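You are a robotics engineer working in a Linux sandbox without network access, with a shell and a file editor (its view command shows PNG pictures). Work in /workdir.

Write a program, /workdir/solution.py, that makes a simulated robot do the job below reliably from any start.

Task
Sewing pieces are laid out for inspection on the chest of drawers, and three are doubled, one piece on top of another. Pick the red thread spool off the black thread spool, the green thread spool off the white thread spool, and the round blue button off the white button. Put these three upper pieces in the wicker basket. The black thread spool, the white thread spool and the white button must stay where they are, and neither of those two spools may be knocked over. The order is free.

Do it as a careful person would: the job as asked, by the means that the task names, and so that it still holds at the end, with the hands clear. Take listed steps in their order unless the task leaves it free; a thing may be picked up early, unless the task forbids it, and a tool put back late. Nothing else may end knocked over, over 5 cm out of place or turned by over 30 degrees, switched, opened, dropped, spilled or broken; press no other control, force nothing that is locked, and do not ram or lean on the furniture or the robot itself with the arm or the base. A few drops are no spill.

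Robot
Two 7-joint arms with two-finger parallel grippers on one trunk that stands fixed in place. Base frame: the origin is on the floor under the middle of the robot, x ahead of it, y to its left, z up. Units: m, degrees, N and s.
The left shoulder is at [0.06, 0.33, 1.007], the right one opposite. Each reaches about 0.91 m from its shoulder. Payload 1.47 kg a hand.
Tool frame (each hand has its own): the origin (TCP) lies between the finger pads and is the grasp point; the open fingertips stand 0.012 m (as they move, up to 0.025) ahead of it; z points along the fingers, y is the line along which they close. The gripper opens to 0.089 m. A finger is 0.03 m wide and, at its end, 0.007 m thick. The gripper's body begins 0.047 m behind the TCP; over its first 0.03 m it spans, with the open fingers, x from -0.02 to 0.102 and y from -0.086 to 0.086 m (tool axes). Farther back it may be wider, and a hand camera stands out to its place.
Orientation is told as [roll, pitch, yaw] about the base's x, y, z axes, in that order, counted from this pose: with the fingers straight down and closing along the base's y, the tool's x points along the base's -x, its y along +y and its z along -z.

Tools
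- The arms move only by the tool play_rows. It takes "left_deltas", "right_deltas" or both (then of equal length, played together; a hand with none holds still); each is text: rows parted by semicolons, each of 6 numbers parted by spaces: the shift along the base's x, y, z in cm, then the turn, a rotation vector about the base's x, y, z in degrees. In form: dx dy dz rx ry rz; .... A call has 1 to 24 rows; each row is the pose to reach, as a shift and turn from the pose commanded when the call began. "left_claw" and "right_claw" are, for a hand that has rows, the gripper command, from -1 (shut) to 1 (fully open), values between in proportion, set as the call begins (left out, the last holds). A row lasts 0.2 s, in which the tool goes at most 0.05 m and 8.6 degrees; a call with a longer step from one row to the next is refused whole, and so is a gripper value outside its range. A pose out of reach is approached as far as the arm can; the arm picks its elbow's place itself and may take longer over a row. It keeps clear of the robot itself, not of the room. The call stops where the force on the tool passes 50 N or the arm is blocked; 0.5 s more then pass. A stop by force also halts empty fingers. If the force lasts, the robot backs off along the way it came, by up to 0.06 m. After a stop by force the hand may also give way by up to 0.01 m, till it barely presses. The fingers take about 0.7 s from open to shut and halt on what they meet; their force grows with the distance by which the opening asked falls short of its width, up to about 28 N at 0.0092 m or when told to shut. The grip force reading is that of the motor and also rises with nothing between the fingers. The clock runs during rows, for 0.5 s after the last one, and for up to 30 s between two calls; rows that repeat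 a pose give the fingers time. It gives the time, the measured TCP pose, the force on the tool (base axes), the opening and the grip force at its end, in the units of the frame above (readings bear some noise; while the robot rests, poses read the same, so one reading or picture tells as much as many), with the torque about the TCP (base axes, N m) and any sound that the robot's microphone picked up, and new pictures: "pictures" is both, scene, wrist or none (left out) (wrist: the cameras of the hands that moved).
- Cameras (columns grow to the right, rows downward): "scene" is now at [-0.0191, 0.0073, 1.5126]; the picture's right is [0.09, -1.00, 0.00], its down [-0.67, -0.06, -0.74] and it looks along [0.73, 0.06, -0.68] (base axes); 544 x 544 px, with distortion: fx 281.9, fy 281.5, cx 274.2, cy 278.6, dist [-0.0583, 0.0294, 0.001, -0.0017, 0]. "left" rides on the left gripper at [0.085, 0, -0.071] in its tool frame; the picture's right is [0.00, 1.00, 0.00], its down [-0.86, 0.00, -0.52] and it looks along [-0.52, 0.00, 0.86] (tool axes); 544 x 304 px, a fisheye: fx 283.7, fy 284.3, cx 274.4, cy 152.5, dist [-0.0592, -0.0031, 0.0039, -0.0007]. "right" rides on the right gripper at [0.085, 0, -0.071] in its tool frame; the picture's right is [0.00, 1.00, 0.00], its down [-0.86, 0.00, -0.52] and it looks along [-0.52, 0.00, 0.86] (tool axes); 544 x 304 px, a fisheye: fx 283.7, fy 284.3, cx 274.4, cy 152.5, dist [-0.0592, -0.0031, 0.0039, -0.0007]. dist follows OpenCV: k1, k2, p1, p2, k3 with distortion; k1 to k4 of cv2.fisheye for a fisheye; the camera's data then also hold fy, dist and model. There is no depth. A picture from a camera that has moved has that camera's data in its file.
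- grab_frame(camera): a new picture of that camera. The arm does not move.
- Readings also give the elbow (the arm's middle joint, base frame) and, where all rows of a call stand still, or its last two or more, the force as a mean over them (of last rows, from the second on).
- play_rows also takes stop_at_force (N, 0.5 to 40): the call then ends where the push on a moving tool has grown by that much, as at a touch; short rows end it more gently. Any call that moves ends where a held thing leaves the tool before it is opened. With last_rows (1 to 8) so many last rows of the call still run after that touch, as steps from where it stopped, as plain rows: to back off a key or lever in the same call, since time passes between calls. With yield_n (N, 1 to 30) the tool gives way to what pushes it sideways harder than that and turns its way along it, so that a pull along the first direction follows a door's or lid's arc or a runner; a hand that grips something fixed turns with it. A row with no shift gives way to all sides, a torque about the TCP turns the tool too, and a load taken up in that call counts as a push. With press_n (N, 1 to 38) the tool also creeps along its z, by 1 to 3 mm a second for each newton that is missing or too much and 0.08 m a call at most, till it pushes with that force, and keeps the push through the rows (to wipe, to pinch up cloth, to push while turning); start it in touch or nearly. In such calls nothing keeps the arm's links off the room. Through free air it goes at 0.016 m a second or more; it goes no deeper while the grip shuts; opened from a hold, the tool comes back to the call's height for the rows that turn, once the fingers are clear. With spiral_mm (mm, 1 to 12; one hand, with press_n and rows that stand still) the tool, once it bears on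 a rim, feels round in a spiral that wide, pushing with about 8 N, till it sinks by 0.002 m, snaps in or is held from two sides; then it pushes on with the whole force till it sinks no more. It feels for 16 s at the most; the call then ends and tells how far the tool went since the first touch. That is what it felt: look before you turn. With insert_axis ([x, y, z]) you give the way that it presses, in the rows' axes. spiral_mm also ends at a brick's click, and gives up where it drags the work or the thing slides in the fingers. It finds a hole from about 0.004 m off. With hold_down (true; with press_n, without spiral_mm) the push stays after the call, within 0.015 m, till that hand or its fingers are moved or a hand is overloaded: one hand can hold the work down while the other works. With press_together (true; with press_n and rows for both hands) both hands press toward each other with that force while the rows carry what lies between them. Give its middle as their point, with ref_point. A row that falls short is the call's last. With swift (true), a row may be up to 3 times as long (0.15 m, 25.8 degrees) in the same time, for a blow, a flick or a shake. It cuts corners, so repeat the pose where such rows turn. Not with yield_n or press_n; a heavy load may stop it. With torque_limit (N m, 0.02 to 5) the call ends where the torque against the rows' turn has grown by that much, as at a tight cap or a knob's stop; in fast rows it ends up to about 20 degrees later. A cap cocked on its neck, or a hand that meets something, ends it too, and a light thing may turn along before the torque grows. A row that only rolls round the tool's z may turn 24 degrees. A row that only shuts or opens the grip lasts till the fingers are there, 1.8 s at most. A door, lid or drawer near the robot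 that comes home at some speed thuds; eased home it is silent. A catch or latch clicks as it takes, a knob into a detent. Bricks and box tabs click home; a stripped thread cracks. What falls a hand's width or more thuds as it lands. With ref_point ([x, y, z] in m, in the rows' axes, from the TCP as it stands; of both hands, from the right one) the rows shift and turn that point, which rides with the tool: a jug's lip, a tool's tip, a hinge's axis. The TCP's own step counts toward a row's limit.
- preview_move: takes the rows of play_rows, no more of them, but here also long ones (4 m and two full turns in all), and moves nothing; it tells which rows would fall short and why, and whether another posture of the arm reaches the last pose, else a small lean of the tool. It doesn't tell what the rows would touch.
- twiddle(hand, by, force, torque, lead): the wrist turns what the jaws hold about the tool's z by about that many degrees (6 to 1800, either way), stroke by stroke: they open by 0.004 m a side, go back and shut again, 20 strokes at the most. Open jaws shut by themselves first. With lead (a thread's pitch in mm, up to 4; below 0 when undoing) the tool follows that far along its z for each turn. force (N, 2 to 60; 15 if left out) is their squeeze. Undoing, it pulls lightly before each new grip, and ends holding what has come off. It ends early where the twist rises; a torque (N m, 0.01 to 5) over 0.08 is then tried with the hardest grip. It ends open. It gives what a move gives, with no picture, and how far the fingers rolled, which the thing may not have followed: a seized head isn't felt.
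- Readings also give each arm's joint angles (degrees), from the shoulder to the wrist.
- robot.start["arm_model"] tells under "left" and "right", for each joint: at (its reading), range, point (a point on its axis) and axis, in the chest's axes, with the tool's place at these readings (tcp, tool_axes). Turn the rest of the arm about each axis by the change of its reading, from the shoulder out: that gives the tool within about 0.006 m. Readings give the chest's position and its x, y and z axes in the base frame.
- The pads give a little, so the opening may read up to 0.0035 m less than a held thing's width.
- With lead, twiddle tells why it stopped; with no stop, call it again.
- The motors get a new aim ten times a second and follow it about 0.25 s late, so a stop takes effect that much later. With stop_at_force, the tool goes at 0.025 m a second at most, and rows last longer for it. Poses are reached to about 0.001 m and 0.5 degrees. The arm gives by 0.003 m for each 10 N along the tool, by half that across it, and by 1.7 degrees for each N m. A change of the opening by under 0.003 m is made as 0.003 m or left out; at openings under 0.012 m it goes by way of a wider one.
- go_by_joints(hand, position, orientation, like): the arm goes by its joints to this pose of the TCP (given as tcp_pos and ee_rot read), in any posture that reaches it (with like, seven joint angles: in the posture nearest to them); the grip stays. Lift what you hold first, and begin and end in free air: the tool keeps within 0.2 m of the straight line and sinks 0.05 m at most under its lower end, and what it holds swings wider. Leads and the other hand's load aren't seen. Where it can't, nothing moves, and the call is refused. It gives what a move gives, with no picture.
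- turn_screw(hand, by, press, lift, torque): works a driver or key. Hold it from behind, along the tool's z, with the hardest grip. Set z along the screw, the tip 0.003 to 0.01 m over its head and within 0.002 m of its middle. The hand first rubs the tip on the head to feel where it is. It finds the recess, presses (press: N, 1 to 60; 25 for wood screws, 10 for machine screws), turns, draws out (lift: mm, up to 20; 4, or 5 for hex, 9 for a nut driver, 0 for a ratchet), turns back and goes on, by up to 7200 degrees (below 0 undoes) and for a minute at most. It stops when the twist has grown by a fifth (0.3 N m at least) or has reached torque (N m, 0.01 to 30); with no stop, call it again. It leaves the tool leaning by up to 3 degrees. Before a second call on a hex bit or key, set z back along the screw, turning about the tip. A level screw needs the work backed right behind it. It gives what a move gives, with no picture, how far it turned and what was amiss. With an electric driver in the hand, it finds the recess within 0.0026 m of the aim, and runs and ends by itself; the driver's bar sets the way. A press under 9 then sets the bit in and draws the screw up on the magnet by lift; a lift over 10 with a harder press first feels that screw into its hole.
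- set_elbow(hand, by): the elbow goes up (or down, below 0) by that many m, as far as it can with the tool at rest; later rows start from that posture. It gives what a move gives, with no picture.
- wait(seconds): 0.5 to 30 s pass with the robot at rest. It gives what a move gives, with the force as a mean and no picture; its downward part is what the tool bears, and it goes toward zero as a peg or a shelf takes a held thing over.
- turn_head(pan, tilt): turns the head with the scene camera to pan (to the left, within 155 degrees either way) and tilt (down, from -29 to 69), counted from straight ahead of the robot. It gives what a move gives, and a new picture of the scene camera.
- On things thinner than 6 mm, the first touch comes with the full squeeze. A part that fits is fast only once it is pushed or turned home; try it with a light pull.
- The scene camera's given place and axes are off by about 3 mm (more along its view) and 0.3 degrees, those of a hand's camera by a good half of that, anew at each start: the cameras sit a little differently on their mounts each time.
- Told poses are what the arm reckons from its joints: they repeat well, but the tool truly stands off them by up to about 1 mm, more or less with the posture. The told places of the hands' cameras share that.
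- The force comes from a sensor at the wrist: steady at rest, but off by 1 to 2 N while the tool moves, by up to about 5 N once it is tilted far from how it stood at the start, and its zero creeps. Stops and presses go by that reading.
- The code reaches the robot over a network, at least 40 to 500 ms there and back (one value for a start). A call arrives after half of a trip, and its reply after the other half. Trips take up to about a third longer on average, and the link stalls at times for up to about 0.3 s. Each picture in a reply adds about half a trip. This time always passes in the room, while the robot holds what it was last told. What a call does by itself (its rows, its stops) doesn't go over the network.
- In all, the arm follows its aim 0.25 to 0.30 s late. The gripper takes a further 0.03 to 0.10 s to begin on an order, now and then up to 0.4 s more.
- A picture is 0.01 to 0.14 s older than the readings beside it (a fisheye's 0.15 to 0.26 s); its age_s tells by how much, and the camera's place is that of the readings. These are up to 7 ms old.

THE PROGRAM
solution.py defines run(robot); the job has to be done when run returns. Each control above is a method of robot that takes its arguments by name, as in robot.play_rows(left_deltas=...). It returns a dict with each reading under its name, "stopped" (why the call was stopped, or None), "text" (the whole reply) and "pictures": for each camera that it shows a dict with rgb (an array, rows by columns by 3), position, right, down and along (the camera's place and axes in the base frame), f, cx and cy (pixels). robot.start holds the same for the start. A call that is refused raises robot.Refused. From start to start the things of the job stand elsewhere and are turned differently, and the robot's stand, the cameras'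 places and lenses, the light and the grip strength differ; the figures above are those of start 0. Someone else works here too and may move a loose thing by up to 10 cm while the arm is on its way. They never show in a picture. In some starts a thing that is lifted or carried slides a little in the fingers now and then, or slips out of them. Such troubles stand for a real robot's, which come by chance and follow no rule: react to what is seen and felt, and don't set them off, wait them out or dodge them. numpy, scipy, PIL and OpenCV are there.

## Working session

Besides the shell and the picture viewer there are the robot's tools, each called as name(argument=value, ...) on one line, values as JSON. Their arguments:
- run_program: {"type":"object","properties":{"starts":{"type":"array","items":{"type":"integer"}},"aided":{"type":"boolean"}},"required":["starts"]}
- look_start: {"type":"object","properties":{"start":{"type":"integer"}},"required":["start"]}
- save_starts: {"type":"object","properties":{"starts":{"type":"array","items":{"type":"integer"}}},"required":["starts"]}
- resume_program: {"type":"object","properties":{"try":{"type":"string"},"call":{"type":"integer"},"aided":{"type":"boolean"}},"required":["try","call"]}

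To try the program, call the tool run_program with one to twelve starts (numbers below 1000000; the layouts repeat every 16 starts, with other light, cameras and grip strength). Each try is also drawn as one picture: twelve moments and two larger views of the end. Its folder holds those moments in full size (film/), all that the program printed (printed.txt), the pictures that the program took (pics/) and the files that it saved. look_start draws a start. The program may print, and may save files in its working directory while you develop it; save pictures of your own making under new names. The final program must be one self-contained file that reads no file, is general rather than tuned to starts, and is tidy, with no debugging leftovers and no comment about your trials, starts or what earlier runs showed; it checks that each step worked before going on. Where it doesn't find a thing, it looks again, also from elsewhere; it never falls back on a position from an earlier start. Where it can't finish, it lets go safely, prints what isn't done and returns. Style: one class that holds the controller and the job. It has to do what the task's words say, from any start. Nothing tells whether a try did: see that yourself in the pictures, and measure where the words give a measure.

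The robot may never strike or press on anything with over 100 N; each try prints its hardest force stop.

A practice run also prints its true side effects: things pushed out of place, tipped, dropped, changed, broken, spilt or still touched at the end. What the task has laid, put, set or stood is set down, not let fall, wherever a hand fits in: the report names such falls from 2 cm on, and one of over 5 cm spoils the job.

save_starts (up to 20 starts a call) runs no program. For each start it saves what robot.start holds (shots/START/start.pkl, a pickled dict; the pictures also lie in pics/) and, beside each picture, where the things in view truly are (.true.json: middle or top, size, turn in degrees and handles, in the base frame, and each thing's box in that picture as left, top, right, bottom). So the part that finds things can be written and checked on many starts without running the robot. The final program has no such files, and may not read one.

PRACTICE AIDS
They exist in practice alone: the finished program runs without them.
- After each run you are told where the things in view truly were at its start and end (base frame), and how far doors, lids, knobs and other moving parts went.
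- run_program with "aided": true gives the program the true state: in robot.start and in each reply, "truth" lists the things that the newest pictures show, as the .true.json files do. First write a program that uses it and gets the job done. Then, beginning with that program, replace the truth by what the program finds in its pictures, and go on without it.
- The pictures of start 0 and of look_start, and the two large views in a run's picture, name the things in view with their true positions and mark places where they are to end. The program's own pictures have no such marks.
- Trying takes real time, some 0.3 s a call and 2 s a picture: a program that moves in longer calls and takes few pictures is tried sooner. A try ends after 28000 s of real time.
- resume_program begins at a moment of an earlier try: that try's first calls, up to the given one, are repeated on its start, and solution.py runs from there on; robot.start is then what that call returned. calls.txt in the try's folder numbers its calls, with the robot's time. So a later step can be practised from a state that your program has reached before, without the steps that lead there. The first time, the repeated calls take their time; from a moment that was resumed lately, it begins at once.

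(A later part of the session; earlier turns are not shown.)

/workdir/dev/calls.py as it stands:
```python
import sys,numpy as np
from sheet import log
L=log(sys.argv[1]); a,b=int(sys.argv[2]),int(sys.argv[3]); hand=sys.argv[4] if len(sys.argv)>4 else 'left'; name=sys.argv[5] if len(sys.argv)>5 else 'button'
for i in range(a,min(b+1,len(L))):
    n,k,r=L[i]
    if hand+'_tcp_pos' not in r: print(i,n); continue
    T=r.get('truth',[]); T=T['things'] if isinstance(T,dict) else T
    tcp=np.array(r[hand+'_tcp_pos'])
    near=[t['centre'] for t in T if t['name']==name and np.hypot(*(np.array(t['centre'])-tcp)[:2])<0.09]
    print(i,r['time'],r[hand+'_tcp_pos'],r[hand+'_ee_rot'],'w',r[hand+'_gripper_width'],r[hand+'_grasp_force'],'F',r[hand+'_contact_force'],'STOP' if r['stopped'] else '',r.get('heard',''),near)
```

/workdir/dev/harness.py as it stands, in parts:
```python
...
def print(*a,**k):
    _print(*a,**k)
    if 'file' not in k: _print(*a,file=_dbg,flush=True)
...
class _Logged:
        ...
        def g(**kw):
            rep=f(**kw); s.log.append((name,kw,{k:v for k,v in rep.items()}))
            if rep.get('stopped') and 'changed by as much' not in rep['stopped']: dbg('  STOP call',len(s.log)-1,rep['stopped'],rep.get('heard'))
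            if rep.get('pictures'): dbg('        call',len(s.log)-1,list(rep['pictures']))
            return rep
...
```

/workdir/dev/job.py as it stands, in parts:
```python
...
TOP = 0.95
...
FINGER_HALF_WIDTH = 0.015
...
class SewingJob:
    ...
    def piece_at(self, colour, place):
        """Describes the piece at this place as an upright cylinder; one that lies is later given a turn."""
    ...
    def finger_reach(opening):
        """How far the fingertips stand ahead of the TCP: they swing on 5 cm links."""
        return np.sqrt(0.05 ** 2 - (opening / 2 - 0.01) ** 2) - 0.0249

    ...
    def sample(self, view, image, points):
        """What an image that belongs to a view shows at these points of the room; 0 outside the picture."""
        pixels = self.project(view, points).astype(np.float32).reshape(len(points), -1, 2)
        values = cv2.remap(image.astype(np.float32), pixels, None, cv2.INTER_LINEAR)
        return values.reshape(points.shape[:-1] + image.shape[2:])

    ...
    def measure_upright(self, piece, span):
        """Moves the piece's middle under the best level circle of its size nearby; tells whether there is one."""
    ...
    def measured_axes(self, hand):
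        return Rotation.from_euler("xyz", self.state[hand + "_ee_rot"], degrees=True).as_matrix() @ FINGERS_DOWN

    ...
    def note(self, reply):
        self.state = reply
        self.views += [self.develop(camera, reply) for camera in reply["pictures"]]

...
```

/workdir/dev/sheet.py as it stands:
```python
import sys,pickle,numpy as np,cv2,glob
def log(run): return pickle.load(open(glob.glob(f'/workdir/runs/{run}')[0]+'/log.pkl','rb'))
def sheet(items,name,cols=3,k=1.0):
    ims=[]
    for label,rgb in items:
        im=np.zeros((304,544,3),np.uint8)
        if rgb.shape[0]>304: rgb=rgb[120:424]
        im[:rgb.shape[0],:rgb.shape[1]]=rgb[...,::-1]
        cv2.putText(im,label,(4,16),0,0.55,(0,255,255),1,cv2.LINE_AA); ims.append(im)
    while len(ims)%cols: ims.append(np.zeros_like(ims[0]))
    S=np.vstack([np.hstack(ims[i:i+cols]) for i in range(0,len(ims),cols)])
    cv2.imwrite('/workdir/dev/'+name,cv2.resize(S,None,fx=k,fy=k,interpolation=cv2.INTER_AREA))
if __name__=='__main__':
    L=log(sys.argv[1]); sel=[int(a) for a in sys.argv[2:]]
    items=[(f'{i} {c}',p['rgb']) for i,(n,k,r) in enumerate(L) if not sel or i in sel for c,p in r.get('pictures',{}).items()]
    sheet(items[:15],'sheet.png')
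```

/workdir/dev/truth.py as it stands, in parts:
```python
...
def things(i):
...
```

```bash
cd /workdir && for s in 2 6 7 8 9 10 11 12 13 14 15; do echo "== $s $(grep -E "pick|touch|level|gripped|set down|STOP|moved|lying" runs/010_start$s/debug.txt | sed 's/  */ /g; s/True None//; s/; the commanded.*one//' | tr '\n' ';' | cut -c1-700)"; done; cd dev; for s in 6 9; do python3 calls.py 010_start$s 8 16 | cut -c1-170; done; python3 calls.py 010_start14 4 12 | cut -c1-170
```

```text
== 2 pick blue left [ 0.569 -0.012 0.978 -33.88 2. ] ;touch -0.0006;level 0.0002;gripped 0.022 [-0.2, 0.0, 0.4] [-0. 0.0001 -0.0003 -0.1281 0.4 ];set down -0.0006;pick red left [ 0.691 0.009 1.031 -86.99 30. ] ;gripped 0.0273 [1.0, 0.5, -0.2] [-0.0003 -0. 0.0005 0.1902 0.0003];set down -0.0002;pick green left [ 0.689 -0.092 1.031 -33.892 35. ] ;gripped 0.0273 [0.7, 0.2, -0.1] [-0.0008 0.0003 -0.0001 0.1915 0. ];set down -0.0007;
== 6 pick blue left [ 0.562 -0.098 0.978 -40.417 2. ] ;touch -0.0;level -0.0001;gripped 0.022 [-0.2, 0.0, 0.6] [-0. 0.0009 -0.0001 0.0206 0. ]; STOP call 13 stopped in row 6 (left hand): the held thing left the tool;pick blue left [ 0.63 -0.001 0.975 -15.332 2. ] False None;touch -0.0002;level -0.0001;gripped 0.0215 [0.0, 0.1, 1.9] [-0.0001 -0.0003 0.0004 -0.0718 0. ];set down 0.0006;pick red left [ 0.683 -0.078 1.031 -33.246 35. ] ;gripped 0.0272 [-0.6, -0.1, 0.1] [-0.0002 0.0006 0.0002 0.2314 0.0003];set down -0.0003;pick green left [ 0.682 -0.179 1.031 -39.286 40. ] ;gripped 0.0272 [-0.4, 0.1, 0.7] [ 0.0001 -0.0008 0.0007 0.0779 -0.2994];set down -0.0032;
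== 7 pick blue left [ 0.568 0.03 0.978 -30.509 2. ] ;touch -0.0002;level -0.0001;gripped 0.0216 [0.3, -0.2, 0.3] [ 0.0001 -0.0002 -0.0002 -0.0021 0.1001];set down -0.0001;pick red left [ 0.69 0.052 1.031 -23.843 30. ] ;gripped 0.0273 [0.4, 0.6, 0.3] [ 0.0004 0.0001 -0.0002 -0.1076 -0.0999];set down -0.001;pick green left [ 0.689 -0.05 1.031 -31.118 35. ] ;gripped 0.0273 [0.8, 0.2, 0.2] [-0.0002 0.0001 0.0004 0.0034 0.1003];set down -0.0011;
== 8 pick blue left [ 0.571 -0.022 0.978 -34.554 2. ] ;touch -0.0;level -0.0001;gripped 0.022 [0.3, 0.0, 0.4] [ 0.0004 -0.0003 0.0002 0.154 0.1 ];set down 0.0001;pick red left [ 0.691 -0.002 1.031 -42.694 35. ] ;gripped 0.0274 [0.0, 0.1, 0.2] [ 0.0003 -0.0002 0.0002 -0.3063 -0.4 ];set down -0.0006;pick green left [ 0.691 -0.102 1.031 -34.396 35. ] ;gripped 0.0274 [0.1, 0.0, 0.1] [-0.0007 -0.0001 0.0002 0.2392 -0.0999];set down -0.0004;
== 9 pick blue left [ 0.568 -0.074 0.978 -53.476 2. ] ;touch -0.0;level -0.0004;gripped 0.0215 [0.2, 0.3, 0.4] [ 0. -0.0001 -0.0002 0.0794 -0.3 ]; STOP call 11 stopped in row 6 (left hand): the held thing left the tool thud;pick blue left [ 0.605 0.024 0.975 -73.768 2. ] False None;touch -0.0001;level -0.0001;gripped 0.0215 [0.2, 0.0, 1.5] [ 0.0002 0. 0.0003 -0.029 0. ];set down -0.0;pick red left [ 0.687 -0.055 1.031 -31.535 35. ] ;gripped 0.0273 [0.2, 0.2, 0.1] [-0.0004 -0.0001 -0.0004 0.4051 0.1011];set down 0.0009;pick green left [ 0.687 -0.155 1.031 -37.764 35. ] ;gripped 0.0273 [-0.2, -0.2, 0.1] [0.0002 0.0004 0. 0.2906 0.2006];set down 0.0;
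== 10 pick blue left [ 0.571 -0.005 0.978 -78.279 2. ] ;touch 0.0003;level 0.0001;gripped 0.0216 [0.2, -0.1, 0.0] [-0.0003 0.0003 0.0003 0.475 0.4 ];set down 0.0003;pick red left [ 0.69 0.015 1.031 -56.582 35. ] ;gripped 0.0272 [0.5, -0.2, 0.2] [ 0.0002 -0. 0.0003 0.0393 0.0001];set down -0.0011;pick green left [ 0.69 -0.086 1.031 -33.44 35. ] ;gripped 0.0272 [0.4, -0.1, 0.0] [-0.0003 -0.0005 -0.0006 0.0971 0.0001];set down -0.0017;
== 11 pick blue left [ 0.569 -0.097 0.978 -55.028 2. ] ;touch 0.0001;level -0.0002;gripped 0.0216 [0.2, 0.1, 0.1] [ 0.0002 0.0003 0. -0.3681 0.1 ];set down -0.0001;pick red left [ 0.691 -0.077 1.031 -32.861 35. ] ;gripped 0.0272 [0.4, 0.4, 0.2] [-0.0006 -0.0001 0.0004 -0.0815 -0.0999];set down -0.0005;pick green left [ 0.688 -0.179 1.031 -38.997 40. ] ;gripped 0.0272 [0.4, 0.3, 0.2] [ 0.0002 -0. 0.0005 0.1252 0.0003];set down -0.0015;
== 12 pick blue left [ 0.514 -0.148 0.978 -61.498 2. ] ;touch 0.001;level -0.0003;gripped 0.022 [-0.1, 0.2, 0.5] [-0. -0.0006 0.0008 0.0014 0.1 ];set down 0.0009;pick red left [ 0.633 -0.13 1.031 -38.738 35. ] ;gripped 0.0273 [-0.3, 0.1, -0.6] [-0.0002 0.0003 -0.0002 0.0801 0.1001];set down -0.0012;pick green left [ 0.632 -0.23 1.031 -44.377 35. ] ;gripped 0.0273 [0.1, 0.0, 0.1] [-0.0002 -0.0001 0.0006 0.1347 -0.0999];set down -0.0007;
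== 13 pick blue left [ 0.568 0.004 0.978 -32.714 2. ] ;touch -0.0001;level -0.0003;gripped 0.0221 [-0.2, -0.2, 0.2] [ 0.0004 0.0005 -0.0004 0.0106 0.1 ];set down -0.0002;pick red left [ 0.689 0.024 1.031 -25.98 30. ] ;gripped 0.0272 [-0.6, -0.3, 0.8] [-0.0011 0. -0.0004 0.3801 -0.0997];set down -0.0009;pick green left [ 0.689 -0.077 1.031 -32.924 35. ] ;gripped 0.0272 [-0.6, -0.3, 1.0] [ 0.0006 -0.0002 0.0003 0.0375 -0.0983];set down -0.0007;
== 14 pick blue left [ 0.514 -0.149 0.978 -61.517 2. ] ;touch -0.0004;level -0.0003;gripped 0.022 [0.1, -0.1, 2.1] [ 0.0007 -0.0008 0.0002 -0.076 0. ];set down -0.0007;pick red left [ 0.633 -0.13 1.031 -38.745 35. ] ;gripped 0.0272 [-0.4, 0.0, 0.2] [ 0.0002 -0.0004 -0.0001 -0.3406 0.0003];set down -0.0004;pick green left [ 0.631 -0.229 1.031 -44.345 35. ] ;gripped 0.0272 [-0.3, 0.3, 0.1] [ 0.0006 0.0002 0.0001 -0.1407 -0.1997];set down -0.0003;
== 15 pick blue left [ 0.543 -0.051 0.978 -53.31 2. ] ;touch 0.0002;level 0.0;gripped 0.0217 [0.2, 0.2, 1.0] [ 0.0001 -0.0004 0.0005 -0.2903 -0.1 ];set down 0.0005;pick red left [ 0.662 -0.032 1.031 -30.956 35. ] ;gripped 0.0274 [0.1, 0.1, 0.4] [ 0.0002 -0.0002 0.0003 -0.1302 -0.2997];set down -0.0002;pick green left [ 0.661 -0.132 1.031 -37.533 35. ] ;gripped 0.0274 [-0.1, 0.4, 0.4] [-0.0009 0.0002 0.0003 0.0899 0.0001];set down -0.0009;
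8 22.7 [0.5638, -0.101, 0.9792] [-0.1, 2.0, 139.6] w 0.0345 0.1 F [0.0, 0.0, 0.1]   [[0.563, -0.1, 0.955]]
9 23.9 [0.5628, -0.0997, 0.9783] [-0.1, 2.0, 139.6] w 0.0345 0.1 F [0.0, 0.0, 0.2]   [[0.563, -0.1, 0.955]]
10 25.7 [0.5628, -0.0997, 0.9783] [-0.1, 2.0, 139.6] w 0.022 27.3 F [-0.2, 0.0, 0.6]   [[0.563, -0.1, 0.956]]
11 27.5 [0.5625, -0.1009, 0.9935] [-0.1, 2.0, 139.6] w 0.022 28.0 F [0.0, 0.1, 0.3]   [[0.563, -0.101, 0.97]]
12 29.5 [0.5624, -0.1003, 1.0877] [0.3, 12.1, 139.6] w 0.022 27.4 F [-0.3, 0.0, 0.2]   [[0.566, -0.103, 1.065], [0.563, -0.1, 0.952]]
13 32.6 [0.6274, 0.0395, 1.0882] [-0.1, 22.2, 166.4] w 0.0105 0.0 F [-0.6, 0.1, 0.3] STOP  [[0.623, -0.001, 0.952]]
14 36.1 [0.46, 0.33, 1.2196] [-0.3, 68.2, 144.5] w 0.0887 0.1 F [-0.5, -0.1, -0.3]   []
15 41.4 [0.6302, -0.0015, 1.0883] [-0.3, 11.9, 164.9] w 0.034 0.0 F [-0.3, -0.1, 0.2]   [[0.623, -0.001, 0.952]]
16 44.1 [0.6331, -0.0041, 0.9872] [0.1, 2.0, 164.6] w 0.034 0.0 F [0.0, -0.1, 0.3]   [[0.623, -0.001, 0.952]]
8 23.2 [0.5675, -0.0724, 0.9782] [-0.1, 1.7, 126.6] w 0.0215 28.0 F [0.2, 0.3, 0.4]   [[0.569, -0.075, 0.955]]
9 25.1 [0.5674, -0.0733, 0.9931] [-0.2, 2.0, 126.3] w 0.0215 27.9 F [0.2, 0.2, -0.1]   [[0.569, -0.075, 0.97]]
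10 27.1 [0.5674, -0.072, 1.0884] [0.1, 10.1, 126.7] w 0.0215 28.2 F [0.3, 0.2, 0.2]   [[0.571, -0.077, 1.066], [0.57, -0.074, 0.952]]
11 29.6 [0.614, 0.0805, 1.0876] [-0.1, 10.2, 131.7] w 0.0104 0.1 F [-0.1, 0.0, 0.1] STOP thud [[0.604, 0.034, 0.952]]
12 33.0 [0.4596, 0.3299, 1.2198] [0.3, 67.9, 145.4] w 0.0887 0.1 F [-0.1, -0.1, 0.1]   []
13 38.1 [0.6053, 0.0243, 1.088] [0.1, 8.0, 106.2] w 0.0336 0.1 F [0.4, 0.1, 0.5]   [[0.604, 0.034, 0.952]]
14 40.9 [0.6034, 0.0281, 0.9873] [-0.1, 2.0, 106.2] w 0.0336 0.0 F [0.5, 0.4, 0.1]   [[0.604, 0.034, 0.952]]
15 44.1 [0.6044, 0.0279, 0.975] [-0.1, 2.0, 106.2] w 0.0336 0.2 F [0.2, 0.3, 0.6] STOP  [[0.604, 0.034, 0.952]]
16 45.9 [0.6044, 0.0279, 0.9755] [-0.1, 2.0, 106.2] w 0.0215 28.2 F [0.2, 0.0, 1.5]   [[0.603, 0.034, 0.952]]
4 13.4 [0.5143, -0.1485, 1.0882] [0.3, 11.9, 118.7] w 0.0344 0.0 F [-0.1, 0.0, -0.2]   [[0.515, -0.15, 0.955]]
5 15.7 [0.5162, -0.1491, 0.9864] [-0.1, 2.0, 118.4] w 0.0344 0.0 F [-0.1, -0.1, 0.0]   [[0.515, -0.15, 0.955]]
6 18.5 [0.5162, -0.149, 0.9747] [-0.1, 2.0, 118.4] w 0.0344 0.6 F [-0.1, 0.1, 0.8] STOP  [[0.515, -0.15, 0.955]]
7 19.6 [0.5173, -0.1501, 0.9777] [-0.1, 2.0, 118.4] w 0.0344 0.1 F [0.0, 0.0, 0.1]   [[0.515, -0.15, 0.955]]
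8 21.6 [0.5173, -0.1501, 0.9786] [-0.2, 2.0, 118.4] w 0.022 27.9 F [0.1, -0.1, 2.1]   [[0.516, -0.149, 0.958]]
9 23.0 [0.5162, -0.1496, 0.9925] [0.3, 1.8, 118.4] w 0.022 27.8 F [0.1, -0.1, 0.0]   [[0.515, -0.149, 0.972]]
10 24.8 [0.5161, -0.1492, 1.0887] [0.0, 12.3, 118.4] w 0.022 27.5 F [0.0, 0.0, -0.1]   [[0.517, -0.151, 1.069], [0.518, -0.148, 0.952]]
11 29.0 [0.7718, 0.0983, 1.0881] [-0.1, 34.8, 131.5] w 0.022 27.8 F [-0.2, 0.1, 0.0]   [[0.778, 0.091, 1.071]]
12 33.4 [0.7715, 0.0972, 1.0086] [0.4, 35.1, 131.8] w 0.022 27.5 F [-0.3, 0.0, 0.1]   [[0.778, 0.089, 0.991]]
```

```bash
cd /workdir/dev && cat > t6.py <<'E'
import job,glob,numpy as np,cv2,truth,os,sys
from job import *
from sheet import log
job.dbg=lambda *a:None
np.set_printoptions(suppress=True,linewidth=200,precision=1)
class R: pass
def offset(j,v):
    hand=v['camera']; w=j.state[hand+'_gripper_width']; cell=0.0002; n=int((w/2+0.02)/cell)
    tip=j.finger_reach(w)
    local=np.stack(np.meshgrid([FINGER_HALF_WIDTH],np.arange(-n,n+1)*cell,tip-np.linspace(0.002,0.012,11),indexing='ij'),-1)[0]
    pts=j.state[hand+'_tcp_pos']+local@j.measured_axes(hand).T
    P=j.sample(v,v['logs'].mean(2),pts); g=np.gradient(P,axis=0); g=np.tanh(g/0.05)
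    ys=np.arange(int((w/2-0.003)/cell),int((w/2+0.013)/cell))
    sh=np.arange(-25,26); sc=np.array([-(g[n+s+ys]*g[n+s-ys]).mean() for s in sh])
    return sh[sc.argmax()]*cell,sc.max(),P
ims=[];E0=[];E1=[]
for run in sorted(glob.glob('/workdir/runs/008_*')+glob.glob('/workdir/runs/010_*')):
    run=os.path.basename(run); L=log(run); st=int(run.split('start')[1]); T=truth.things(st%16)
    r=R(); r.start=L[0][2]; j=SewingJob(r); j.note(L[3][2]); tru=np.array([*T['blue'][:2],TOP+0.00525])
    j.note(L[4][2]); v=[v for v in j.views if v['camera']=='left'][-1]; j.views=[v]
    ax=j.measured_axes('left'); pc=j.piece_at('blue',tru); j.measure_upright(pc,0.01); e=(pc['middle']-tru)@ax[:,1]*1000
    o,sc,P=offset(j,v); others=[]
    for i in range(5,len(L)):
        if 'left' in L[i][2]['pictures'] and 'left_tcp_pos' in L[i][2]:
            j.note(L[i][2]); v2=[v for v in j.views if v['camera']=='left'][-1]; others.append(offset(j,v2)[0]*1000)
    print(run,f"lat {e:+.1f} fingers {o*1000:+.1f} ({sc:.2f}) resid {e-o*1000:+.1f}",np.array(others[:12])); E0.append(e);E1.append(e-o*1000)
print(np.std(E0),np.mean(E1),np.std(E1))
E
python3 t6.py
cat > moved.py <<'E'
import sys,glob,os,numpy as np
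from sheet import log
for run in sorted(sum([glob.glob(f'/workdir/runs/{p}_*') for p in sys.argv[1:]],[])):
    run=os.path.basename(run); L=log(run); seen={}
    for i,(n,k,r) in enumerate(L):
        T=r.get('truth',[]); T=T['things'] if isinstance(T,dict) else T
        for t in T:
            if t['name'] in('button','thread spool') or 'peg' in t['name'] and 'basket' not in t['name']: continue
            seen.setdefault(t['name'],[]).append((i,t['centre']))
    out=[(n,c[0],c[-1]) for n,c in seen.items() if np.ptp([p for _,p in c],axis=0).max()>0.004 and n not in('lid',) and 'drawer' not in n]
    if out: print(run,out)
E
python3 moved.py 008 010
```

```text
008_start0 lat +0.4 fingers +0.2 (0.08) resid +0.2 [0.4 0.  0.2 0.4 0.2 0.  2.4 0.  0.4 0.2 0.  2.8]
008_start1 lat -0.2 fingers +0.6 (0.20) resid -0.8 [ 0.6  0.4  0.6  0.6  0.6 -0.8 -3.4  0.   0.4  0.4  0.6  0.4]
008_start2 lat -2.1 fingers -2.0 (0.23) resid -0.1 [-2.  -2.  -2.2 -2.2 -2.  -2.  -2.2 -2.2 -2.  -2.  -2.  -2.2]
008_start3 lat +1.1 fingers +1.8 (0.05) resid -0.7 [ 1.4  5.   1.2  1.2  1.6  1.2  0.6  1.2 -4.2  2.6  1.4  0.6]
008_start4 lat -0.9 fingers -0.6 (0.18) resid -0.3 [-0.8 -0.8 -0.6 -1.  -0.4 -0.4  1.6 -0.6 -3.2 -1.2 -0.2 -0.2]
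008_start5 lat -1.6 fingers +0.2 (0.16) resid -1.8 [ 0.  -0.2  0.4  0.6 -0.2  0.2  2.6  0.4  0.4  0.2  0.2  0. ]
010_start10 lat +0.2 fingers +0.2 (0.11) resid +0.0 [ 0.2  0.   0.4  0.4 -4.6  3.   0.4  0.6  0.6  0.6  0.6  3.2]
010_start11 lat +0.5 fingers +0.6 (0.13) resid -0.1 [0.6 0.  0.2 0.4 0.4 2.8 0.4 0.2 0.4 0.  2.4 3. ]
010_start12 lat +0.3 fingers +0.8 (0.16) resid -0.5 [0.8 0.8 0.4 0.6 0.8 3.6 0.8 0.4 0.4 0.8 1.  1. ]
010_start13 lat +1.5 fingers +1.4 (0.17) resid +0.1 [1.4 1.  1.4 1.6 1.2 1.2 1.2 1.2 1.4 1.6 1.4 4.2]
010_start14 lat -1.8 fingers +0.0 (0.14) resid -1.8 [-0.4  0.2  0.4  0.4  0.4 -0.8  0.2 -0.2  0.4  0.4  0.   0. ]
010_start15 lat +0.3 fingers +1.8 (0.21) resid -1.5 [ 2.   0.   2.  -0.6  1.4  0.6  1.6  1.6  1.6  2.   1.6  1.8]
010_start2 lat -1.9 fingers -2.2 (0.24) resid +0.3 [-1.8 -2.4 -1.8 -2.2 -3.  -3.2 -2.4 -3.  -2.  -2.4 -2.2  0.6]
010_start6 lat +0.4 fingers -1.6 (0.08) resid +2.0 [ 0.4  0.6 -1.6  0.6  0.4 -0.2  0.2  0.4  0.6  0.4  0.2  0. ]
010_start7 lat +1.0 fingers +0.4 (0.26) resid +0.6 [0.4 0.8 0.8 0.8 0.4 0.4 0.6 0.2 0.2 0.8 0.2 0.2]
010_start8 lat -0.2 fingers -0.4 (0.18) resid +0.2 [-0.6 -1.6 -1.  -0.4 -0.4  2.2 -0.4  0.2 -0.6 -2.4 -0.4  1.8]
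010_start9 lat +1.0 fingers +0.8 (0.15) resid +0.2 [ 1.   1.4  1.2 -2.8  1.2  1.   1.2  1.   1.4  0.2  0.8  1. ]
1.0970205936538877 -0.2328935646709174 0.9044287701311775
```

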